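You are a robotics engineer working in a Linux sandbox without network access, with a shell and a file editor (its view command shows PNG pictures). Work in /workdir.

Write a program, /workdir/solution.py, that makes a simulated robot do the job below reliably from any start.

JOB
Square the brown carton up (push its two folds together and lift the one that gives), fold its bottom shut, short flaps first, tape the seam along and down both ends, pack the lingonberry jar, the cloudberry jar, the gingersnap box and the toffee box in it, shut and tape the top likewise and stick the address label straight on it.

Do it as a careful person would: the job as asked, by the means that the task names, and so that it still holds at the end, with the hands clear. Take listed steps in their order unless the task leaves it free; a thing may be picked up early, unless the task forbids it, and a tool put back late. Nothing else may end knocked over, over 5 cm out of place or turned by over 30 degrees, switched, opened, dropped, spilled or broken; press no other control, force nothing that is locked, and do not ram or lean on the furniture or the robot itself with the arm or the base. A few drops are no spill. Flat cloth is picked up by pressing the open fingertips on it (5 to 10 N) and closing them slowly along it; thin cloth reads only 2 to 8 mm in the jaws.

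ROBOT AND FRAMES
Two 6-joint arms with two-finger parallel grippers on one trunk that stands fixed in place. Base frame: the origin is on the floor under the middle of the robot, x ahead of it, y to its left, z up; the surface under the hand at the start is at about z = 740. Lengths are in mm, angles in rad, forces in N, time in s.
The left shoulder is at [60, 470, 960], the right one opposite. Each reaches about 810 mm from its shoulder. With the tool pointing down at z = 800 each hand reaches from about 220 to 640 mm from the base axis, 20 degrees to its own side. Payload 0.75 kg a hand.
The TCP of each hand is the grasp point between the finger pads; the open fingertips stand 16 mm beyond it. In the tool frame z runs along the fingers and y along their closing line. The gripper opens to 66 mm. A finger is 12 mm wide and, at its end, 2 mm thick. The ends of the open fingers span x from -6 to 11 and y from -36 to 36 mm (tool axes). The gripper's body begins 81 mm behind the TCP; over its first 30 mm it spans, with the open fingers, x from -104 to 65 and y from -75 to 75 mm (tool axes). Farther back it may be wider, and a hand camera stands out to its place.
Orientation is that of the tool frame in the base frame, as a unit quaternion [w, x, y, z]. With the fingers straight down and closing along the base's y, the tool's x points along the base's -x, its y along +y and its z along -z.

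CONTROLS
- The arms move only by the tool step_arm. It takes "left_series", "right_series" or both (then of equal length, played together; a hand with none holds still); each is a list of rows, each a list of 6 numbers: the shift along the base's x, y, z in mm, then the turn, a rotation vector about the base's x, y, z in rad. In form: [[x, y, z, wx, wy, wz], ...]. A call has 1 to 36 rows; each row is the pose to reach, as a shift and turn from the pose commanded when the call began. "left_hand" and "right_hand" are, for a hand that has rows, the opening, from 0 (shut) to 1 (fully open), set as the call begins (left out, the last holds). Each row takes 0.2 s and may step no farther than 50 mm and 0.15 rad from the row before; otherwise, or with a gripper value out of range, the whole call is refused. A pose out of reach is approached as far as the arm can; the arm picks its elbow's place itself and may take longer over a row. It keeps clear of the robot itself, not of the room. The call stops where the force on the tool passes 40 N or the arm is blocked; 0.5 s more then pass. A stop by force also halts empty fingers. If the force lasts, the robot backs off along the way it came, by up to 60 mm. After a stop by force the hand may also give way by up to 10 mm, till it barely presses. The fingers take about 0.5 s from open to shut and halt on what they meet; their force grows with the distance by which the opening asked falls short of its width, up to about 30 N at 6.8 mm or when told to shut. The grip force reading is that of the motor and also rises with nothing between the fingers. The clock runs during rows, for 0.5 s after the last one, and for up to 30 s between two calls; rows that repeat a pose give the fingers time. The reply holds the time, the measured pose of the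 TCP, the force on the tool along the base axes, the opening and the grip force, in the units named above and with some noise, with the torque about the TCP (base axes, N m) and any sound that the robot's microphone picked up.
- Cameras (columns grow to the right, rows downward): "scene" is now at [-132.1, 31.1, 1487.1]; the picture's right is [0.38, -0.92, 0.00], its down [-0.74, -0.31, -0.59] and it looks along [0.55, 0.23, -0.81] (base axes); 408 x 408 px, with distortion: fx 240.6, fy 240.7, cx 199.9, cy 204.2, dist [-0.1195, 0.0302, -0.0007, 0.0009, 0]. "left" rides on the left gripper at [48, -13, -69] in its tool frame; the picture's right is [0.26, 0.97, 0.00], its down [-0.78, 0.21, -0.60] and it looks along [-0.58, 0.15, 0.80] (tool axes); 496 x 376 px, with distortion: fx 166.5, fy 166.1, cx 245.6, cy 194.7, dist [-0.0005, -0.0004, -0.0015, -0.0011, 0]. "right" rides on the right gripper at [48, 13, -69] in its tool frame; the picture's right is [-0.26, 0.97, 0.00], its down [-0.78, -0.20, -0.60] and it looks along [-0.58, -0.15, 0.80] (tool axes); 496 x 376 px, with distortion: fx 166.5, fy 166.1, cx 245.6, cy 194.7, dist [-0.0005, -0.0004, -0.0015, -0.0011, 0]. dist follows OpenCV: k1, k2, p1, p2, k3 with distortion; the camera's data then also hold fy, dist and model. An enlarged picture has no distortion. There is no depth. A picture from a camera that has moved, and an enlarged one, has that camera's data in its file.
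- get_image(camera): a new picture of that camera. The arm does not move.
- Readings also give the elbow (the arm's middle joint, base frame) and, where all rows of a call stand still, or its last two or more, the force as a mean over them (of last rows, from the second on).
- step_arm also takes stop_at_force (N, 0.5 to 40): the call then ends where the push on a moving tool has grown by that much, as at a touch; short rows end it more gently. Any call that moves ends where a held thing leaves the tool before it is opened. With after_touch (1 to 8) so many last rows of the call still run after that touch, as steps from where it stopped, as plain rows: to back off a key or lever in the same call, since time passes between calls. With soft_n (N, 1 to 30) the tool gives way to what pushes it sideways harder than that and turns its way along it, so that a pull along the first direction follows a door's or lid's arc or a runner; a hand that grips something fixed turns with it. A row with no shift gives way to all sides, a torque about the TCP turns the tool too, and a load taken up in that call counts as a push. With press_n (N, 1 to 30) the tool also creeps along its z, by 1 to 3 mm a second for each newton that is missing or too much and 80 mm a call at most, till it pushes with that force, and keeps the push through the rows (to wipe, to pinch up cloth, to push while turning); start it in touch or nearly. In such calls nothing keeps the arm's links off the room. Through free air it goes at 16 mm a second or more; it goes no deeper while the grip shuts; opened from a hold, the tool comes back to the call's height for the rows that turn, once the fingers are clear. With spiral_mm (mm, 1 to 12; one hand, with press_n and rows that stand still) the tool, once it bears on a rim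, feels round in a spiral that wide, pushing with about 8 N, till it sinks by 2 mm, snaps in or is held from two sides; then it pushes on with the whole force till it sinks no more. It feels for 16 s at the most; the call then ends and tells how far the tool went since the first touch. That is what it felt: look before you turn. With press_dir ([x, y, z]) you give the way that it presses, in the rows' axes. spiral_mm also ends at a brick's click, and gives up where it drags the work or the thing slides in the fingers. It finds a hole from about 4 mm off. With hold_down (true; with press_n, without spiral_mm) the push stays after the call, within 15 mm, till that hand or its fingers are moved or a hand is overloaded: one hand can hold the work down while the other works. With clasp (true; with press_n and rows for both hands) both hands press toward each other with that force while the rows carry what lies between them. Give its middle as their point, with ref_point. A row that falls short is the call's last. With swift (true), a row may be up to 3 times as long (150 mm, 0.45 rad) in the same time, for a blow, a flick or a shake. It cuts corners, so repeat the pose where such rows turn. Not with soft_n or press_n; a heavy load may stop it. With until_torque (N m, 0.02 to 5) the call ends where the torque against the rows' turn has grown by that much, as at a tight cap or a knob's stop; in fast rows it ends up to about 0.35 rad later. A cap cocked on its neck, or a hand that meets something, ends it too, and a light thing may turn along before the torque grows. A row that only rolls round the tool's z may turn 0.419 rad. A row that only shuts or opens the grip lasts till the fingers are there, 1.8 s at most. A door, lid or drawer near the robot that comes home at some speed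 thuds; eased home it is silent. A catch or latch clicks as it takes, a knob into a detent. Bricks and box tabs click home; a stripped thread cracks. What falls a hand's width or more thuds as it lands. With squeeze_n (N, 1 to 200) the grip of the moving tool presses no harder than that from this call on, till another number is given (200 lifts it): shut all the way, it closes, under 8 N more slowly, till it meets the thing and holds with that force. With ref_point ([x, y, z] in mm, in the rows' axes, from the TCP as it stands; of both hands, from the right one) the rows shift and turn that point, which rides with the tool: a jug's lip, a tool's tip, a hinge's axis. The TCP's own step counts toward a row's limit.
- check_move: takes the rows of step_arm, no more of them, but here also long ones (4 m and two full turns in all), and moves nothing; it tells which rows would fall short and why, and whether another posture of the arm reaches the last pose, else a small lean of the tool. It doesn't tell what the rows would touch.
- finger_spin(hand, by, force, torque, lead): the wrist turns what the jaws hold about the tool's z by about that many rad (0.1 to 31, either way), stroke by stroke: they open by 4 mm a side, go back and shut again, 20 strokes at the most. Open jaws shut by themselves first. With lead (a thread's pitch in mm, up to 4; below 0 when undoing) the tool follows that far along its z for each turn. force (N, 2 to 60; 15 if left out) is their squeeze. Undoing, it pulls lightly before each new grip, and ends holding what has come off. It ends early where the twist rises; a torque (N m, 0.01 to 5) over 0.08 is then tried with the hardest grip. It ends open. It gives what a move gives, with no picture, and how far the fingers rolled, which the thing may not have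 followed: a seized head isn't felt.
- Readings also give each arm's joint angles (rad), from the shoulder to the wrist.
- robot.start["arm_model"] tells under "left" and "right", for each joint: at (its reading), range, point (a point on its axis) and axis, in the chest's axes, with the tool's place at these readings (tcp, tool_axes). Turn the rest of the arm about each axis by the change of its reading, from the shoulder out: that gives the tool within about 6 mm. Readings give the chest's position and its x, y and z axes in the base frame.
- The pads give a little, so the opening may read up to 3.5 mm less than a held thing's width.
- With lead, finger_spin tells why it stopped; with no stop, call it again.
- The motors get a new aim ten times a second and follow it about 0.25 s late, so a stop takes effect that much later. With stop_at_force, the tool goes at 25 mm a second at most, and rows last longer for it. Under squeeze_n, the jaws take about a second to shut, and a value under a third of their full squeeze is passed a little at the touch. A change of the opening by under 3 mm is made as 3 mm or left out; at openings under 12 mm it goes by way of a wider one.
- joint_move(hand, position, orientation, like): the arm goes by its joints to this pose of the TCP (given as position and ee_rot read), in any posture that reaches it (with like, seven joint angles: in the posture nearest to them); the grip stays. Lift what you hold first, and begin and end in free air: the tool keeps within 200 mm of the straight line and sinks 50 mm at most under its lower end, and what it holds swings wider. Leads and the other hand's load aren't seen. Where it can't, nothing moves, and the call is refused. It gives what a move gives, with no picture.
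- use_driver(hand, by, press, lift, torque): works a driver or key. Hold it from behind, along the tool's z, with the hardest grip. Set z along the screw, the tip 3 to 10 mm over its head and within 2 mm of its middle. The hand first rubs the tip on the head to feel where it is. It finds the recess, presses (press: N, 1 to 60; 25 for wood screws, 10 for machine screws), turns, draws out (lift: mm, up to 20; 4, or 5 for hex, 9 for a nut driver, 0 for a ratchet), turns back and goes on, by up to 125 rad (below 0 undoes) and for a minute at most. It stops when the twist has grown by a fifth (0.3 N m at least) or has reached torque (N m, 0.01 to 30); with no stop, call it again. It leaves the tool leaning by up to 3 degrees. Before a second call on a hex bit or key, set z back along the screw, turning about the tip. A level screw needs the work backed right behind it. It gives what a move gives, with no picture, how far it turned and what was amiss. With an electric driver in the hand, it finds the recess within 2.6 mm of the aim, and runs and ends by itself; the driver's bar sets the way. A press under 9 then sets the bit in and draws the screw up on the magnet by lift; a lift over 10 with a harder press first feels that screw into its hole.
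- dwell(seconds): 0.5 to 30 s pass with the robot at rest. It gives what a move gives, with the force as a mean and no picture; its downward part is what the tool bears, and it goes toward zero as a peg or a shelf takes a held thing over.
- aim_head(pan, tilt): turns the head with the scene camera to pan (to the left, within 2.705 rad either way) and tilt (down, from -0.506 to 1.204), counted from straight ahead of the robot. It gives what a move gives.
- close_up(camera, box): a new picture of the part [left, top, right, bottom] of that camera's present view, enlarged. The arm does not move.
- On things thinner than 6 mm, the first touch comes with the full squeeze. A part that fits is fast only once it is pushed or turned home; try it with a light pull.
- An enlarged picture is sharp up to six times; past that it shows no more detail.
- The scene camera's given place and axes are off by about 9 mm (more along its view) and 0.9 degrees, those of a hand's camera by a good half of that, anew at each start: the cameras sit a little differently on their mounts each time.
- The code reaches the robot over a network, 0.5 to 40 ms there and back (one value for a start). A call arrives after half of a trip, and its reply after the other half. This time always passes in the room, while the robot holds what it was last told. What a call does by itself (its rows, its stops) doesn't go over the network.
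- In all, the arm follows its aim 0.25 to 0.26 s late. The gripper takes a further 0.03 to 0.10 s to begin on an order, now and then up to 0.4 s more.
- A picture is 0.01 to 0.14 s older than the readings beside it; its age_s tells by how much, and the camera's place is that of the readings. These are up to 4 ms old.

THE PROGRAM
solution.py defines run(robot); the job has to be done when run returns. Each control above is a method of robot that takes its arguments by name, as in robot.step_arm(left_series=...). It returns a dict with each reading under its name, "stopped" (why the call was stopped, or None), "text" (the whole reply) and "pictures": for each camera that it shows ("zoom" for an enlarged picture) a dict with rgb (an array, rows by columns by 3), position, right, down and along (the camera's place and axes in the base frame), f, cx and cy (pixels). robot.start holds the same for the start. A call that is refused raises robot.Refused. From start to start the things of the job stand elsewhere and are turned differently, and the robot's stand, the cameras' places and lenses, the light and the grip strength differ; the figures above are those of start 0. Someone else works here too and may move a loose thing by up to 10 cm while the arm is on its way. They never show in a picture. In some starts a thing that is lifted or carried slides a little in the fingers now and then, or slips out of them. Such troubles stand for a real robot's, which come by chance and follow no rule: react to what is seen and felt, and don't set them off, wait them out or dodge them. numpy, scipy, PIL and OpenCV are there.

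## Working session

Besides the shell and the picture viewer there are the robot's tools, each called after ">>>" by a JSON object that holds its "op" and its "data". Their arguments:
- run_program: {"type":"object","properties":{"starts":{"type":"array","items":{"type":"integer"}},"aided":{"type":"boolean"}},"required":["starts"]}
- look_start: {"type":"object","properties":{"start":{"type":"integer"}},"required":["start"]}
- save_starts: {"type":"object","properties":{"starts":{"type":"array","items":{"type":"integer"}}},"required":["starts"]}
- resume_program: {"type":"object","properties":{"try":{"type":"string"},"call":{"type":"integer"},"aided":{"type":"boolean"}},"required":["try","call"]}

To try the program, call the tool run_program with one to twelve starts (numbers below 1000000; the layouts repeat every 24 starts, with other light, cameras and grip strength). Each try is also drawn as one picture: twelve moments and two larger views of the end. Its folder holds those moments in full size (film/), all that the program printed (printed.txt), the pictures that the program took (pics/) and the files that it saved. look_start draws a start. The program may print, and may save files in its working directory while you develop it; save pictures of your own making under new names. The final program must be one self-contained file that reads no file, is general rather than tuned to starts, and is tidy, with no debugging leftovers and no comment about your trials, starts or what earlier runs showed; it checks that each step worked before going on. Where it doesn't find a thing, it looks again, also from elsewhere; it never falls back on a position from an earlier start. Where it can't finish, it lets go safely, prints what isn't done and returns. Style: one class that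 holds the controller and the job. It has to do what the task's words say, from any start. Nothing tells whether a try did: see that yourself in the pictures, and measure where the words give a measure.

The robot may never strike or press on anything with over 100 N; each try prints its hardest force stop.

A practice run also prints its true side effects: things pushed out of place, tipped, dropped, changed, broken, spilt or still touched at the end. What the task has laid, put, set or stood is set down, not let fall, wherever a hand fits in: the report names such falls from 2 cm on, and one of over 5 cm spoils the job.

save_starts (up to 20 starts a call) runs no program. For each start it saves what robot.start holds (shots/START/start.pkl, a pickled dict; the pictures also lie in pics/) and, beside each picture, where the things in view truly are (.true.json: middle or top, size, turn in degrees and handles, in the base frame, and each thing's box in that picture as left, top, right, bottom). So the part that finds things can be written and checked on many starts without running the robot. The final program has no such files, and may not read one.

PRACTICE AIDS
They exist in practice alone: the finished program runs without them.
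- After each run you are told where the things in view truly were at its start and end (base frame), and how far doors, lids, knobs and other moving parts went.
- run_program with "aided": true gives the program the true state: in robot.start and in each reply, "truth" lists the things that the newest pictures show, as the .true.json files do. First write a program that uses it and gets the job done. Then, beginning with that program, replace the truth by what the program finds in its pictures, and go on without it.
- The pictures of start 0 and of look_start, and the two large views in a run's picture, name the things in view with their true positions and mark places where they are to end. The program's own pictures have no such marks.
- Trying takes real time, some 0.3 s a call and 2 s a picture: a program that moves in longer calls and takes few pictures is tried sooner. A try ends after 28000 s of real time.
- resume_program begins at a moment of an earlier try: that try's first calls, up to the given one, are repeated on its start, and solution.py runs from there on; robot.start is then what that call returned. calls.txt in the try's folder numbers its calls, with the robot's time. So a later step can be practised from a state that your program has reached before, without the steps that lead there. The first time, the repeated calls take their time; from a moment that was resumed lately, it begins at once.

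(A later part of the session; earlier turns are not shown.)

```bash
cd /workdir/dev; cat c4_shape.py
```

```text
CARD = 3.5
SIZES = dict(zip(ITEMS, (vec(85, 50, 40), vec(70, 45, 35), vec(52, 52, 66), vec(52, 52, 66))))
SIDES = ('near', 'right', 'far', 'left')
END = 103.5                                 # from the carton's middle to the outside of an end wall
BOTTOM_UP, UPRIGHT = 175.0, 105.5           # height of the shut end above the table
ROLLER, ROLLER_RADIUS = vec(141.5, -50.5, 0), 12.0
FIRST, LAST = 154.0, -172.0                 # where the roller begins and ends on the carton's outline
SPLAYED = vec(-58, 0, -58, 0)                # where the flaps rest while the carton is packed
TAPING = {'left': 1, 'right': -1}           # the sides to which the wrists are bent
LABEL = vec(76, 114)
LABEL_PINCH = 14.0                          # how far the fingertips reach onto it
GUN_HEIGHT = 29.0                           # of its middle plane when it lies on its side
GUN = [block((-153, -29, -18), (-14, -7, 18)), block((-14, -16, -27), (94, 33, 29)), block((16, -46, -27), (64, 63, 29)),
       block((-2, -34, -27), (82, 51, 29)), block((70, -45, -29), (135, -20, 29)), block((128, -63, -29), (154, -26, 29))]
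GUN_PINCH = (vec(-38, -18, -4), tool(180))  # the hand on the handle, its camera toward the nose
GUN_GRASP = relative(GUN_PINCH, (np.zeros(3), np.eye(3)))


def lying_carton(x, y, yaw, lean=90.0, shut=False):
    """The carton on a long wall whose middle is at x, y; its `upper` end faces the robot."""
    floor = (vec(x, y, TABLE), rz(yaw))
    return {'floor': floor, 'frame': within(floor, (vec(70 * cos(lean), 0, CARD + 70 * sin(lean)), rx(90))), 'lean': lean,
            'upper': np.zeros(4), 'lower': np.full(4, 90.0 * shut), 'top': None}


def yaw_of(frame):
    return bearing(frame[1][:, 0])


def squared(flat, shove):
    return lying_carton(*(flat['floor'][0] + shove * flat['floor'][1][:, 0])[:2], yaw_of(flat['floor']))


def item_boxes(name, frame):
    x, y, z = SIZES[name] / 2
    if 'jar' in name:
        return placed(frame, [(np.zeros(3), rz(a), vec(x, 0.42 * y, z)) for a in (0, 45, 90, 135)])
    return placed(frame, [block((-x, -y, -z), (x, y, z))])


def standing_carton(x, y, yaw, top, upper=(0, 0, 0, 0), lean=90.0):
    floor = (vec(x, y, TABLE), rz(yaw))
    return {'floor': floor, 'frame': raised(floor, top - 54), 'lean': lean, 'upper': vec(*upper),
            'lower': np.full(4, 90.0 * (top == UPRIGHT)), 'top': top}


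def carton_panels(carton):
    """Walls and flaps as boxes, by side and part."""
    slant = 70 * vec(cos(carton['lean']), sin(carton['lean']), 0)
    panels = {}
    for k, side in enumerate(SIDES):
        long, way = k % 2 == 0, 1 if k in (1, 2) else -1
        half, height = (100, 50.5) if long else (70, 47.0)
        wall = within(carton['frame'], (way * (slant if long else vec(100, 0, 0)),
                                        rz(180 * (k // 2) + (0 if long else carton['lean']))))
        panels[side, 'wall'] = placed(wall, [block((-half, -CARD, -height), (half, 0, height))])[0]
        for part, way in (('upper', 1), ('lower', -1)):
            hinge = within(wall, (way * height * UP, rx(-way * carton[part][k])))
            panels[side, part] = placed(hinge, [block((2.5 - half, -CARD, 0), (half - 2.5, 0, 70 * way))])[0]
    return panels


def carton_boxes(carton, *without):
    """The carton's panels, but for the upper flaps of the sides named."""
    return [b for (side, part), b in carton_panels(carton).items() if part != 'upper' or side not in without]


def on_floor(carton, poses):
    """A list of {hand: pose} in the carton's floor frame as a path for each hand."""
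    return {h: [within(carton['floor'], p[h]) for p in poses] for h in poses[0]}


def lifted(poses, by):
    return {h: raised(p, by) for h, p in poses.items()}


def facing(hand, dip, skew=0.0, roll=0.0):
    """Tool axes, in the carton's floor frame, of a hand that points at the carton from its own end."""
    return tool(90 + 90 * SIDE[hand] + skew, dip, roll)


def carried(carton, goal, lift):
    """The carton's frames on the way to a goal frame, with its lowest edge `lift` above the table."""
    corners = (skin(carton_boxes(carton), 500) - carton['frame'][0]) @ carton['frame'][1]
    frames = [between(carton['frame'], goal, part) for part in np.linspace(0, 1, 9)]
    return [carton['frame'], *[(vec(*p[:2], TABLE + lift - (corners @ r[2]).min()), r) for p, r in frames], goal]


def outline(top, way):
    """The roller's middle, and the outward normal, `way` mm from the middle of the seam, over the edge and down the end."""
    flat, radius = END - 6, ROLLER_RADIUS + 5
    angle = np.clip((abs(way) - flat) / radius, 0, math.pi / 2)
    normal = vec(np.sign(way) * math.sin(angle), 0, math.cos(angle))
    down = max(0.0, abs(way) - flat - radius * math.pi / 2)
    return vec(np.clip(way, -flat, flat), 0, top - 5 - down) + radius * normal, normal


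def leading(axes, normal, spots):
    """Of the tool's spots the one that first meets a face with this normal."""
    return min(spots, key=lambda s: normal @ axes @ vec(*s))


def span(frames, carton):
    """Points on the carton at each of its frames."""
    points = (skin(carton_boxes(carton), 45) - carton['frame'][0]) @ carton['frame'][1]
    return np.array([p + points @ r.T for p, r in frames])


class Moves:
    # ------------------------------------------------- the hands at the carton
    # Poses are in the carton's floor frame: x along it to the right, y away from the robot, z up from the table.

    @staticmethod
    def at_fold(hand, lean, squeeze, shove, across, dip, skew):
        """The left fingertips stop the left fold, and the right ones push the right fold up along its arc, while both
        shove the carton to the right. Past square, it rocks up on its right lower edge between them."""
        rock = np.interp(lean, (108, 150), (0, 34))
        along, out = (vec(cos(a), 0, sin(a)) for a in (lean - rock, lean - rock + 90))
        if hand == 'left':
            dip = np.interp(lean, (30, 80, 90, 112, 150), (dip, 42, 42, 37, 15))
            point = vec(min(0, 1.3 * squeeze) - np.interp(lean, (45, 88), (200, 202)), 0, 10.5 * cos(dip))
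            if lean > 88:
                point = 200 * vec(-cos(rock), 0, sin(rock)) + 11 * along + 0.5 * out + 4 * UP
        else:
            dip, skew = np.interp(lean, (10, 30), (dip, 55)), np.interp(lean, (20, 80), (skew, 0))
            point = 140 * along + vec(-squeeze, 0, 2)
            if lean > 88:
                point = np.interp(lean, (115, 135), (140, 130)) * along + 3 * out + 4 * UP
        return reaching(vec(100 + np.interp(lean, (30, 80), (0, shove)), across, 0) + point, facing(hand, dip, -SIDE[hand] * skew), TOE)

    @staticmethod
    def on_flat(hand, x, dip, skew):
        return reaching(vec(x, 0, np.interp(x, (-100, 40), (7, 12))), facing(hand, dip, skew), HEEL)

    @staticmethod
    def at_short_flap(hand, top, angle, skew):
        """The upper finger of the open hand on a short flap; the lower one stays outside the wall."""
        dip, radius = np.interp(angle, (90, 135, 145), (58, 66, 70)), np.interp(angle, (90, 105), (52, 50))
        side = SIDE[hand]
        axes = facing(hand, dip, skew, 90 * side)
        normal = vec(side * cos(angle), 0, sin(angle))
        point = vec(side * (100 - radius * sin(angle)), 0, top - 7 + radius * cos(angle)) + CARD * normal
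        return reaching(point, axes, leading(axes, normal, [(5, y * np.sign(axes[2, 1]), TIP) for y in (33, 35)]))

    @staticmethod
    def at_long_flap(hand, top, angle, radius, side, skew, dip, inside=False):
        """The shut hand on the near flap (side -1) or on the far one. A flap that leans out is lifted by its edge."""
        axes = facing(hand, dip, skew * side * SIDE[hand])
        normal = vec(0, side * cos(angle), sin(angle))
        point = vec(SIDE[hand] * np.interp(angle, (45, 80), (0, 8)), side * (70 - radius * sin(angle)), top - CARD + radius * cos(angle))
        corners = [(x, y, TIP) for x in (TOE[0], HEEL[0]) for y in (-3, 3)]
        if inside:
            return reaching(point, axes, leading(axes, -normal, corners))
        if angle < 0:
            point, normal = vec(0, side * (70 - 76 * sin(angle)), top - CARD + 70 * cos(angle) + radius - 70), vec(0, side, 0)
        return reaching(point + CARD * normal, axes, leading(axes, normal, corners))

    @staticmethod
    def on_top(top, height, x, y, skew, dip):
        """The open left hand on the shut flaps."""
        return reaching(vec(x, y, top + height), facing('left', dip, skew), HEEL)

    @staticmethod
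    def at_seam(grasp, top, way, lean, off=0.0, y=0.0):
        """The right hand with the gun's roller `off` the carton's outline; at lean 0 the gun's nose points down."""
        middle, normal = outline(top, way)
        axes = np.column_stack([(sin(lean), 0, -cos(lean)), (cos(lean), 0, sin(lean)), (0, -1, 0)])
        return carrier((middle + off * normal + vec(0, y, 0) - axes @ ROLLER, axes), grasp)

    @staticmethod
    def at_end_wall(hand, squeeze, roll, tilt):
        """In the carton's own frame: the fingertips on an end wall, near the shut bottom."""
        side = SIDE[hand]
        axes = facing(hand, 0, 0, -side * roll) @ ry(tilt)
        return reaching(vec(side * (END - squeeze), -24, 16), axes, leading(axes, vec(side, 0, 0), [TOE, HEEL]))

    # ------------------------------------------------------------ the variants

    @staticmethod
    def ways_of_each(carton, keys, poses):
        """For each hand its variants: poses(hand, *key) in the carton's floor frame, entered from above."""
        def ways(hand):
            for key in keys[hand]:
                path = [within(carton['floor'], p) for p in poses(hand, *key)]
                yield key, [raised(path[0], 55), *path]
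        return {h: ways(h) for h in keys}

    def drag_ways(self, carton, goal):
        """Fingertips press on the flat carton and drag it; it takes both hands to turn it."""
        frames = [relative(carton['floor'], between(carton['floor'], goal['floor'], t)) for t in np.linspace(0, 1, 5)]
        spots = {'left': -40, 'right': 160} if abs(yaw_of(frames[-1])) > 1 else {'right': 80}
        keys = {h: [(x, d, s) for d in (70, 55, 45) for s in (0, 25, 50, -25)] for h, x in spots.items()}
        return self.ways_of_each(carton, keys, lambda h, *key: [within(f, self.on_flat(h, *key)) for f in frames])

    def square_ways(self, carton, shove):
        keys = {h: [(a, d, s) for d in dips for s in (0, 20, 38) for a in (0, -25, 25)] for h, dips in (('left', (62, 66)), ('right', (55, 62)))}
        stations = [(carton['lean'], -14)] + [s for s in ((10, 8), (30, 5), (80, 2), (110, 0), (130, 0), (146, 0)) if s[0] > carton['lean']]
        return self.ways_of_each(carton, keys, lambda h, *key: [self.at_fold(h, *s, shove, *key) for s in stations])

    def short_flap_ways(self, carton):
        return self.ways_of_each(carton, dict.fromkeys(HANDS, ((0,), (12,), (-12,), (-22,))),
                                 lambda h, skew: [self.at_short_flap(h, carton['top'], a, skew) for a in (-25, 30, 90, 135, 160)])

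    def long_flap_path(self, carton, hand, side, skew, dip, x=0.0):
        top, start = carton['top'], min(0, carton['upper'][1 + side])
        stations = [(part * start, 55) for part in (1, 0.7, 0.35) if start < -12 or part == 1]
        stations += [(0, 55), (20, 55), (45, 55), (60, 50), (75, 45), (95, 42)]
        path = [self.at_long_flap(hand, top, *station, side, skew, dip) for station in stations]
        outside = path[0][0] + vec(0, 20 * side, -2), path[0][1]
        return [within(carton['floor'], (p + vec(SIDE[hand] * x, 0, 0), r)) for p, r in (raised(outside, 70), outside, *path)]

    def long_flap_ways(self, carton, hand, side):
        for dip, skew in itertools.product((50, 60), (12, 0, 25, -12)):
            yield (skew, dip), {hand: self.long_flap_path(carton, hand, side, skew, dip)}

    def first_flap_ways(self, carton):
        """One open hand keeps both short flaps down, while the other one folds a long flap over them."""
        for dip, (hand, side), (lean, way), skew in itertools.product(
                (50, 40), [(h, s) for s in (-1, 1) for h in HANDS], ((90, -1), (80, 1), (90, 1), (80, -1)), (0, 12, -12)):
            hold = within(carton['floor'], reaching(vec(0, -26 * side, carton['top'] - 19), tool(90 * way * side, lean), (5, 0, TIP)))
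            yield (hand, side, skew, dip), {hand: self.long_flap_path(carton, hand, side, skew, dip, 62), OTHER[hand]: [raised(hold, 85), hold]}

    def splay_ways(self, carton):
        """Each hand bends one long flap out of the way."""
        return tuple(self.ways_of_each(carton, {h: [(way * SIDE[h], s, d) for d in (50, 60) for s in (25, 12, 0, -12)] for h in HANDS},
                                       lambda h, *key: [self.at_long_flap(h, carton['top'], a, 55, *key, True) for a in (20, -30, -70, -110)])
                     for way in (1, -1))

    def first_end_ways(self, carton, grasp):
        top = carton['top']
        for lean in (-45, -30, -15):
            gun = [self.at_seam(grasp, top, *p) for p in ((FIRST, lean, 25), (FIRST, lean), (124, lean), (95, -15), (25, -5))]
            for hold in ((-12, 0, 0, 45), (-12, 0, 0, 37), (-12, 0, 15, 37)):
                yield (lean, hold), on_floor(carton, [{'left': self.on_top(top, 0, *hold), 'right': g} for g in gun])

    def last_end_way(self, carton, grasp, avoid):
        """The room, the gun's lean and the left hand's hold for the left end, where the arms cross."""
        top, walls, gun = carton['top'], carton_boxes(carton), placed(grasp, GUN)
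        holds = list(itertools.product((10, -30), (0, 35), (-10, 15, -30, 35, -50), (45, 55, 35, 65)))
        poses = [within(carton['floor'], self.on_top(top, -6, *hold)) for hold in holds]
        left, reach = inverse('left', *map(np.array, zip(*poses)), TAPING['left'])
        reach = np.minimum(reach, self.clearance('left', left, avoid, walls, 66, []) - 4) + 10
        best = (-np.inf, None, None)
        for lean in (65, 75, 56, 85, 48):
            path = [within(carton['floor'], self.at_seam(grasp, top, *p)) for p in ((-125, lean, 12), (LAST + 12, lean, 12), (LAST, lean))]
            right, room = inverse('right', *map(np.array, zip(*path)), TAPING['right'])
            room = min(room.min(), self.clearance('right', right, avoid, walls, 22, gun).min()) - 6 * (lean < 50)
            if room > best[0]:
                apart = self.clearance('left', left, [], self.arm_boxes('right', right[1], 22, gun), 66, []) - 4
                rooms = np.minimum(np.minimum(apart, reach), room)
                k = np.argmax(rooms + 0.05 * np.minimum(apart, 50))
                best = max(best, (rooms[k], lean, holds[k]), key=lambda b: b[0])
        return best

    def pinch_ways(self, carton, goal):
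        """A hand pinches a flap and carries the carton to its goal."""
        frames = carried(carton, goal['frame'], 12)
        panels = carton_panels(carton)
        pinches = [(h, 2, 0, facing(h, dip)) for h in HANDS[::-1] for dip in (70, 55, 85)]
        if carton['top'] is None:
            pinches = [(h, 2 - SIDE[h], across * SIDE[h], rx(-90) @ tool(90, dip)) for h in HANDS[::-1]
                       for dip, across in ((48, -13), (35, 5), (25, 25))] + pinches
        for key, (hand, k, across, axes) in enumerate(pinches):
            pinch = within(relative(carton['frame'], panels[SIDES[k], 'upper']), (vec(across, 0, 18), rz(-90 * k) @ axes))
            path = [within(f, pinch) for f in frames]
            entry = backed((path[0][0] + 20 * carton['frame'][1][:, 2], path[0][1]), 32)
            yield key, {hand: [entry, *path, raised(path[-1], 50)]}

    def roll_over_ways(self, carton, goal):
        """The hands clasp the carton by its ends and roll it away from the robot onto its side."""
        frames = carried(carton, (goal['frame'][0], goal['frame'][1] @ rx(180)), 10)

        def ways(hand):
            for key in [(roll, tilt) for tilt in (12, 24, 33, -24) for roll in (60, 90, 30, 10)]:
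                loose = self.at_end_wall(hand, -22, *key)
                path = [within(frames[0], loose), *[within(f, self.at_end_wall(hand, 0, *key)) for f in frames], within(frames[-1], loose)]
                yield key, [raised(path[0], 40), *path, raised(path[-1], 40)]
        return {h: ways(h) for h in HANDS}

    @staticmethod
    def gun_ways(gun, grasp=GUN_GRASP):
        """The right hand takes the lying gun by its handle and rolls it up on its tape, so that it can't swivel."""
        for skew in (0, -6, 6, -12, 12):
            for way in (-1, 1):
                skewed = relative((np.zeros(3), rz(-skew)), grasp)
                path = [carrier((vec(*gun[0][:2], TABLE + (63 if way < 0 else 50) * sin(a) + GUN_HEIGHT * cos(a)), gun[1] @ rx(-way * a)),
                                grasp if a else skewed) for a in (0, 15, 30, 45, 58)]
                yield (skew, way), {'right': [raised(path[0], 70), *path, raised(path[-1], 130)]}

    @staticmethod
    def item_grasp(name, dip):
        """The tool's pose in an item's frame."""
        return vec(0, 0, SIZES[name][2] / 2 - (12 if 'jar' in name else 11)), tool(0, dip)

    def item_ways(self, hand, name, frame, dips):
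        """Down onto an item, or onto its place, from above."""
        toward = bearing(frame[0] - shoulder_of(hand))
        yaws = toward + np.arange(0, 360, 30) if 'jar' in name else yaw_of(frame) + vec(0, 180)
        for dip in dips:
            for yaw in sorted(yaws, key=lambda a: abs(wrap(a - toward))):
                pose = within((frame[0], rz(yaw)), self.item_grasp(name, dip))
                yield dip, {hand: [raised(pose, 75), pose]}

    def packing_ways(self, name, dips=(78, 85, 70, 62)):
        """The jars go in the middle, and the boxes at the ends, where the hand has to lean inward with them."""
        half, end = SIZES[name] / 2, 1 - 2 * (ITEMS.index(name) % 2)
        for dip, heading in itertools.product(dips, (90, -90)):
            if 'jar' in name:
                frames = [(vec(0, y * end, 5 + half[2]), rz(heading)) for y in (32, 30)]
            else:
                frames = [within((vec(x * end, y * np.sign(heading), 8), ry(-lean * end)), (vec(end * half[1], 0, half[2]), rz(heading)))
                          for x, lean in ((42, 22), (39, 22), (41, 26), (38, 18)) for y in (60 - half[0], 50 - half[0])]
            for frame in frames:
                frame = within(self.carton['floor'], frame)
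                pose = within(frame, self.item_grasp(name, dip))
                yield (dip, frame), {'right': [raised(pose, 185), raised(pose, 60), pose]}

    @staticmethod
    def label_grasp(skew, dip, roll):
        """The tool's pose in the frame of the label's pinched end; x runs along the label."""
        return reaching(np.zeros(3), tool(skew, dip, roll), (4, 0, TIP))

    def peel_ways(self, label):
        """The left hand pinches the end of the label that hangs over the feeder's edge, and draws it off."""
        end = within(label, (vec(0, LABEL_PINCH - LABEL[1] / 2, 0), rz(90)))
        for dip, skew, roll in itertools.product((12, 20), (0, -15, 15, -30, 30, -45), (90, -90)):
            pose = within(end, self.label_grasp(skew, dip, roll))
            path = [raised(backed(pose, 45), 30), backed(pose, 45), pose, raised(pose, 60), raised(pose, 130)]
            yield (skew, dip, roll), {'left': path}

    def over_top(self, key, y, height, slope, x=0.0):
        """The left hand with the label's pinched end at a height over the carton, and the label sloping down from it."""
        end = vec(x + LABEL_PINCH - LABEL[1] / 2, y, UPRIGHT + height), ry(slope)
        return within(end, self.label_grasp(*key))

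    def on_label(self, x, y, skew, dip):
        return reaching(vec(x, y, UPRIGHT), facing('right', dip, skew), HEEL)

    def wipe_ways(self, y):
        for dip, skew in itertools.product((55, 65, 45), (0, 12, -12)):
            yield (skew, dip), {'right': [within(self.carton['floor'], self.on_label(x, y, skew, dip)) for x in (50, -52)]}

    # -------------------------------------------------------------- the places

    def foot_room(self, carton, frames, without=()):
        """How far the carton keeps from other things at these frames."""
        return gaps(span(frames, carton), self.obstacles('carton', *without)).min()

    @staticmethod
    def best_of(candidates, tests, enough):
        """The first candidate that has enough room in all tests, else the one with the most: its room and itself."""
        best = (-12.0, None)
        for candidate in candidates:
            room = np.inf
            for test in tests:
                room = min(room, test(candidate, best[0] + 1))
                if room <= best[0] + 1.5:
                    break
            else:
                best = (room, candidate)
                if room >= enough:
                    break
        return best

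    def room_for(self, ways, opening, beat, without=(), **options):
        return self.choose(ways, self.obstacles('carton', *without), [], 12, beat, openings=dict.fromkeys(HANDS, opening), **options)[0]

    def standing_place(self, lying, top, beat=-12.0):
        """Where a lying carton can be stood up."""
        x, y = lying['floor'][0][:2]
        yaw = yaw_of(lying['floor'])
        places = (standing_carton(u, v, w, top) for w in (yaw, -90) for v in (y, y + 40, y - 40) for u in (330, 300, 360, 275))
        return self.best_of(places, [lambda c, b: self.foot_room(lying, carried(lying, c['frame'], 12)[1:]) + 5,
                                     lambda c, b: self.room_for(self.pinch_ways(lying, c), 30, max(b, beat))], 10)

    def squaring_place(self, flat):
        """The nearest place where there is room to square the flat carton up and stand it up, and how far to shove it."""
        x, y = within(flat['floor'], (vec(70, 0, 0), np.eye(3)))[0][:2]
        yaw = yaw_of(flat['floor'])
        moves = sorted(itertools.product(range(370, 481, 20), range(-160, 161, 20), {-90, -80, -70, -100, yaw}),
                       key=lambda m: math.hypot(m[0] - x, m[1], 2 * (m[2] - yaw)))
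        places = itertools.chain([flat], (lying_carton(u - 70 * cos(w), y + v - 70 * sin(w), w, flat['lean']) for u, v, w in moves))
        least = min(self.foot_room(flat, [flat['frame']]) - 1, 8)
        places = (c for c in places if self.foot_room(flat, [between(flat['frame'], c['frame'], t) for t in (0.3, 0.6, 1)]) >= least)
        return self.best_of(((c, shove) for c in places for shove in (45, 0, 80)), [
            lambda c, b: self.room_for(self.square_ways(*c), 0, b),
            lambda c, b: np.inf if c[0] is flat else self.room_for(self.drag_ways(flat, c[0]), 66, b),
            lambda c, b: self.standing_place(squared(*c), BOTTOM_UP, b)[0]], 6)

    def lying_place(self, carton, beat=-12.0):
        """Where the carton, its bottom taped, can be rolled over and then stood up."""
        y = carton['floor'][0][1]
        places = (lying_carton(u, y + v, w, shut=True) for w in (-70, -85) for v in (-30, 0, -70) for u in (420, 400, 445, 380, 470))
        return self.best_of(places, [
            lambda c, b: self.foot_room(carton, carried(carton, (c['frame'][0], c['frame'][1] @ rx(180)), 10)[1:]) + 5,
            lambda c, b: self.room_for(self.roll_over_ways(carton, c), 32, max(b, beat)),
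            lambda c, b: self.standing_place(c, UPRIGHT, max(b, beat))[0]], 10)

    def working_place(self, top):
        """Where the hands have room to shut and tape the carton."""
        gone = ITEMS if top == UPRIGHT else ()
        free = self.obstacles('carton', 'gun', *gone)
        grips = {'left': 66, 'right': 22}
        shut = lambda c: {**c, 'upper': np.full(4, 90.0)}
        tests = [lambda c, b: self.foot_room(c, [c['frame']]) + 5,
                 lambda c, b: self.last_end_way(shut(c), GUN_GRASP, free)[0],
                 lambda c, b: self.room_for(self.short_flap_ways(c), 66, b, gone) + 5,
                 lambda c, b: self.room_for(self.first_flap_ways({**c, 'upper': SPLAYED * (top == UPRIGHT)}), 40, b - 5, gone) + 5,
                 lambda c, b: self.choose(self.first_end_ways(shut(c), GUN_GRASP), free, carton_boxes(shut(c)), 20, b, openings=grips,
                                          held={'right': placed(GUN_GRASP, GUN)}, bends=TAPING)[0]]
        if top == BOTTOM_UP:
            tests.append(lambda c, b: self.lying_place(shut(c), b - 5)[0] + 5)
        else:
            tests.append(lambda c, b: self.room_for(self.splay_ways(c), 0, b - 5) + 5)
        spots = sorted(itertools.product(range(300, 441, 20), range(-240, -19, 20), (-45, -55, -65, -75)),
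                       key=lambda s: math.hypot(s[0] - 350, s[1] + 100, 4 * (s[2] + 60)))
        return self.best_of((standing_carton(*s, top) for s in spots), tests, 15)

    def packing_way(self, name, dips=(78, 85, 70, 62)):
        sides = [b for (_, part), b in carton_panels(self.carton).items() if part != 'lower']
        avoid, best = self.obstacles('carton', name) + sides, (-np.inf,)
        for dip in dips:
            held = placed(relative(self.item_grasp(name, dip), (np.zeros(3), np.eye(3))), [block(-SIZES[name] / 2, SIZES[name] / 2)])
            found = self.choose(self.packing_ways(name, [dip]), avoid, [], 6, openings={'right': SIZES[name][1] + 8},
                                held={'right': [] if 'jar' in name else held}, bends={'right': 1})
            best = max(best, found, key=lambda f: f[0])
        return best

    def item_room(self, hand, name, frame, dips, beat=-np.inf):
        return self.choose(self.item_ways(hand, name, frame, dips), self.obstacles(name), [], 8, beat,
                           openings={hand: min(66, SIZES[name][1] + 16)}, bends={hand: 1})

    def passing_place(self, name, dip):
        """Where the left hand can set an item down for the right hand to take it at this dip."""
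        start, half = self.things[name], SIZES[name] / 2
        dips = [d for d in (75, 60, 48) if self.item_room('left', name, start, [d], 0)[0] > 1]
        others = self.obstacles(name, 'board')

        def places():
            for x, y in sorted(itertools.product(range(240, 481, 20), range(-220, 161, 20)), key=lambda p: math.hypot(p[0] - 300, p[1])):
                for yaw in (0,) if 'jar' in name else (-90, -65, -115, -40):
                    points = vec(x, y, TABLE + 4) + skin([block(-half * (1, 1, 0), half * (1, 1, 0))], 30) @ rz(yaw).T
                    board = gaps(points[:, None], self.world['board'])
                    if board.min() > 10 or gaps((points[:, None] + vec(x, y, TABLE + 4)) / 2, self.world['board']).max() < -3.9:
                        level = TABLE + (0 if board.min() > 10 else 8)
                        if gaps((points + 15 * UP)[None], others)[0] > 18:
                            yield vec(x, y, level + half[2]), rz(yaw)

        room, place = self.best_of(places(), [lambda f, b: self.item_room('right', name, f, [dip], b)[0],
                                              lambda f, b: self.item_room('left', name, f, dips, b)[0]], 8)
        return room, place, dips
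```

```bash
cd /workdir; ls runs/077_start132 | head -50 | tr '\n' ' '; ls runs/067_start125 | tr '\n' ' '; ls dev/old; grep -n "def fold_long_flaps" -A32 runs/067_start125/*.py | head -60
```

```text
bot.pkl cal.pkl calls.txt d046_carton.pkl d061_carton.pkl d089_up.pkl d096_over.pkl d101_carton.pkl d117_carton.pkl d129_carton.pkl d138_carton.pkl d142_held.pkl d151_carton.pkl d153_gun.pkl d167_carton.pkl d170_grasp.pkl film film.png log.txt pics printed.txt s046_carton.png s061_carton.png s089_up.png s096_over.png s101_carton.png s117_carton.png s129_carton.png s138_carton.png s142_held.png s151_carton.png s153_gun.png s167_carton.png s170_grasp.png solution.py sq.pkl st.pkl trace.pkl calls.txt d139_carton.pkl d166_carton.pkl d202_carton.pkl d212_clasp.pkl d215_rolled.pkl d218_down.pkl d227_carton.pkl film film.png held175.pkl log.txt pics printed.txt roll.pkl s139_carton.png s166_carton.png s202_carton.png s212_clasp.png s215_rolled.png s218_down.png s227_carton.png solution.py tape.pkl taped175.pkl trace.pkl c0_geom.py
c1_motion.py
c2_cal.py
c2_cal_a.py
c4_v1.py
c5_v1.py
dev.py
1412:    def fold_long_flaps(self):
1413-        top = self.carton['top']
1414-        keys, paths, starts = self.pick('fold the long flaps', self.long_flap_ways(self.carton), 0)
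1415-
1416-        def at(*stations):
1417-            return [{h: self.at_long_flap(h, top, *station, *keys[h]) for h in HANDS} for station in stations]
1418-
1419-        self.begin(starts, 0)
1420-        self.follow({h: p[1:3] for h, p in paths.items()}, stride=12)
1421-        self.work(at(*[(a, 55) for a in (-55, -40, -20, -5, 10, 25, 45) if a > max(self.carton['upper'][[0, 2]]) - 15],
1422-                     (60, 50), (75, 45), (90, 42), (95, 42)), stride=8)
1423-        self.call('dwell', seconds=5)
1424-        self.work(at((70, 45), (45, 50), (30, 55)), stride=12)
1425-        self.rise(HANDS, 50)
1426-        self.carton['upper'][[0, 2]] = 50
1427-        self.set_carton(self.carton)
1428-        self.park(*HANDS)
1429-        self.see_carton()
1430-
1431-    def splay(self):
1432-        top = self.carton['top']
1433-        keys, _, starts = self.pick('bend the long flaps out', self.long_flap_ways(self.carton, True), 0)
1434-
1435-        def at(*angles):
1436-            return [{h: self.at_long_flap(h, top, a, 55, *keys[h], True) for h in HANDS} for a in angles]
1437-
1438-        self.begin(starts, 0)
1439-        self.work(at(20, *range(0, -111, -22)), stride=8)
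1440-        self.call('dwell', seconds=4)
1441-        self.work(at(-85, -60, -35), stride=10)
1442-        self.rise(HANDS, 60)
1443-        self.set_carton({**self.carton, 'upper': SPLAYED.copy()})
1444-        self.park(*HANDS)
```

View /workdir/runs/077_start132/film.png

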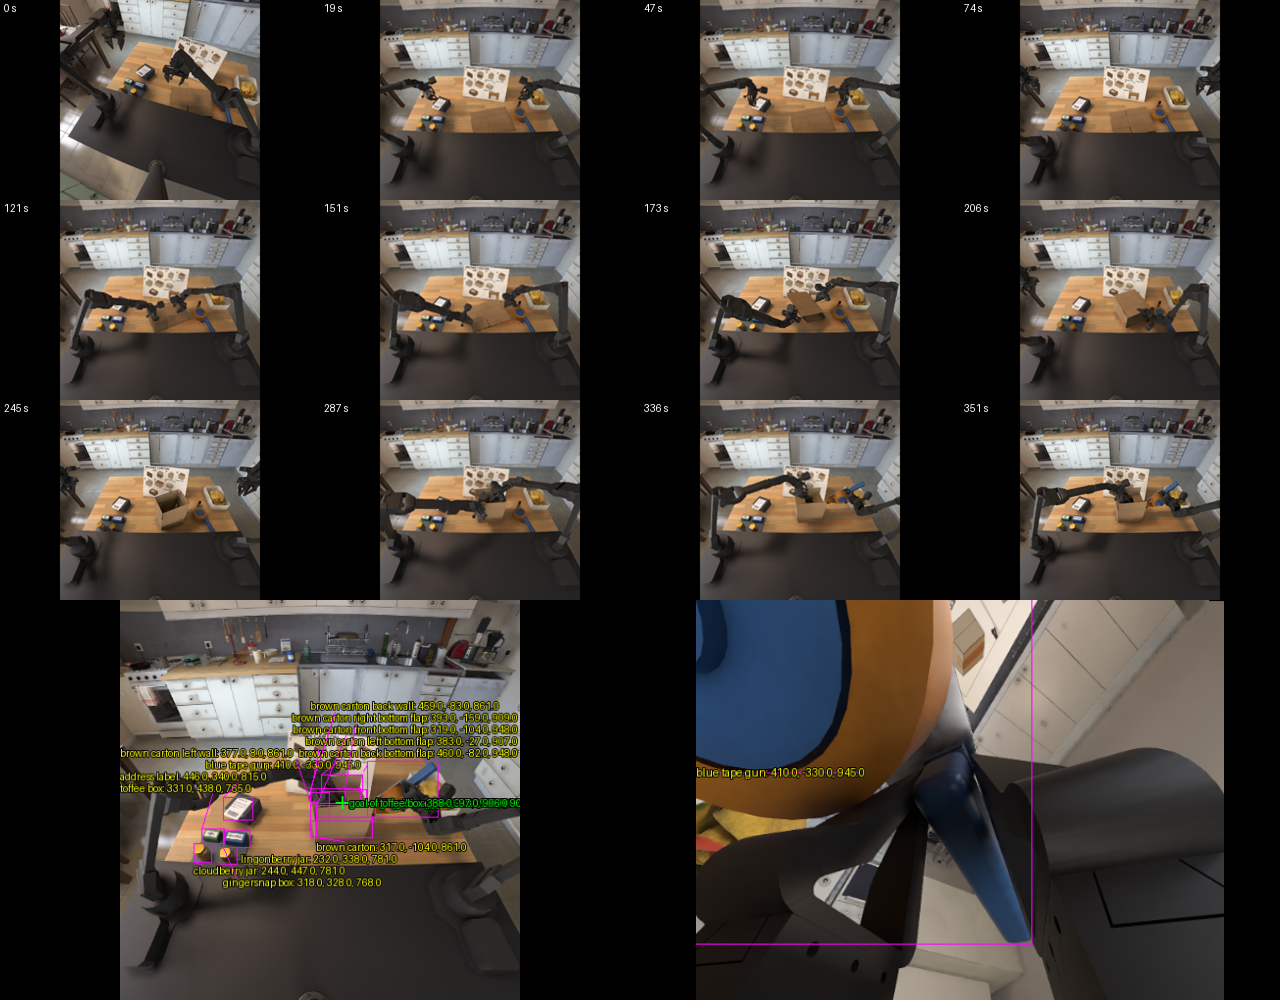

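```bash
cd /workdir/dev; cat tr.py; python3 tr.py 133 lq 61 74; grep -n "def long_flap_ways" -A16 ../runs/067_start125/solution.py
```

```text
"""tr.py START hand from to: trace of the newest run"""
import sys,glob,pickle
from c0_geom import *
np.set_printoptions(precision=1, suppress=True, linewidth=170)
d=sorted(glob.glob('/workdir/runs/*_start%s*'%sys.argv[1]))[-1]
for e in pickle.load(open(d+'/trace.pkl','rb')):
    if int(sys.argv[3])<=e['n']<=int(sys.argv[4]) and e['name']!='get_image':
        o=[]
        for h in [h for h in HANDS if h[0] in sys.argv[2]]:
            a=e[h]; p,R=forward(h,a['q']); pa,Ra=forward(h,a['aim']); f=e['floor']; tip=p+R@TOE
            o+=[f[1].T@(tip-f[0]),'lag',f[1].T@(pa+Ra@TOE-tip),'F',(f[1].T@a['F']).round().astype(int)]
            if 'q' in sys.argv[2]: o+=['dq',((a['aim']-a['q'])*1000).round().astype(int),np.degrees(a['q']).round().astype(int)]
        print(e['n'],*o,'STOP' if e['stop'] else '')
61 [-118.4  -25.6   61.1] lag [ 0.2  0.6 -1.8] F [-17  -7   2] dq [-2  2  2  6 -7 -6] [61 55 52 -9 51 21] 
62 [-115.1  -23.8   29.1] lag [-0.5 -1.2 -2.8] F [-18  -6   4] dq [ -1  -2  13   7 -13  -4] [ 61  59  51 -10  48  22] 
63 [-114.1  -23.7   14.2] lag [-1.5 -1.3 -2.9] F [-9 -3  4] dq [ -1  -3  15   6 -11  -4] [ 61  60  50 -10  47  22] 
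64 [-114.1  -23.7   12.9] lag [-1.5 -1.3 -3.2] F [-14  -4   4] dq [ -1  -3  17   6 -13  -5] [ 61  60  50 -10  47  22] 
65 [-114.1  -23.7   11.8] lag [-1.5 -1.3 -3.5] F [-14  -5   4] dq [ -1  -2  16   5 -14  -4] [ 61  61  50 -10  46  22] 
66 [-112.7  -23.    11.8] lag [-2.9 -2.  -5.1] F [-6 -3  4] dq [-1 -1 18  7 -9 -4] [ 61  61  50 -10  46  22] 
67 [-112.2  -24.2   11.8] lag [-3.4 -0.8 -5.1] F [-7 -1  4] dq [-3 -1 18  7 -9 -4] [ 61  61  50 -10  46  22] 
68 [-114.6  -24.4   12. ] lag [-1.  -0.6 -2.8] F [ 9  4 -6] dq [ -3  -4  18   9 -19  -5] [ 61  61  50 -10  47  22] 
69 [-98.8 -24.3  12.1] lag [-1.2 -0.7 -2.8] F [-24  -7   3] dq [ -3  -5  20  11 -17 -11] [ 62  65  41 -10  51  22] 
70 [-98.8 -24.3  12.1] lag [-1.2 -0.7 -2.8] F [-21  -8   3] dq [ -3  -5  20  11 -17 -11] [ 62  65  41 -10  51  22] 
71 [-99.  -24.4  11.4] lag [-1.  -0.6 -2.2] F [-20  -7   4] dq [ -3  -6  20  11 -17 -10] [ 62  65  41 -10  51  22] 
72 [-98.7 -24.3  12.1] lag [-1.3 -0.7 -2.8] F [-19  -6   3] dq [ -3  -6  22  11 -18 -10] [ 62  65  41 -10  51  22] 
73 [-98.7 -24.3  12.1] lag [-1.3 -0.7 -2.8] F [-17  -5   2] dq [ -3  -6  22  11 -18 -10] [ 62  65  41 -10  51  22] 
74 [-98.7 -24.3  12.1] lag [-1.3 -0.7 -2.8] F [-16  -5   3] dq [ -3  -6  22  11 -18 -10] [ 62  65  41 -10  51  22] 
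1029:    def long_flap_ways(self, carton, splay=False):
1030-        """Each hand takes one long flap, to fold it in or to bend it out of the way."""
1031-        def poses(hand, side, *key):
1032-            start = min(0, carton['upper'][1 + side]) - 22
1033-            arc = [(a, 55) for a in (20, -30, -70, -110)] if splay else [(start, 88), (start, 58), (0, 55), (45, 55), (95, 42)]
1034-            return [self.at_long_flap(hand, carton['top'], *station, side, *key, splay) for station in arc]
1035-        return tuple(self.ways_of_each(carton, {h: [(way * SIDE[h], s, d) for d in (50, 60) for s in (25, 12, 0, -12)] for h in HANDS}, poses)
1036-                     for way in (1, -1))
1037-
1038-    def first_end_ways(self, carton, grasp):
1039-        top = carton['top']
1040-        for lean in (-45, -30, -15):
1041-            gun = [self.at_seam(grasp, top, *p) for p in ((FIRST, lean, 25), (FIRST, lean), (124, lean), (95, -15), (25, -5))]
1042-            for hold in ((-12, 0, 0, 45), (-12, 0, 0, 37), (-12, 0, 15, 37)):
1043-                yield (lean, hold), on_floor(carton, [{'left': self.on_top(top, 0, *hold), 'right': g} for g in gun])
1044-
1045-    def last_end_way(self, carton, grasp, avoid):
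```

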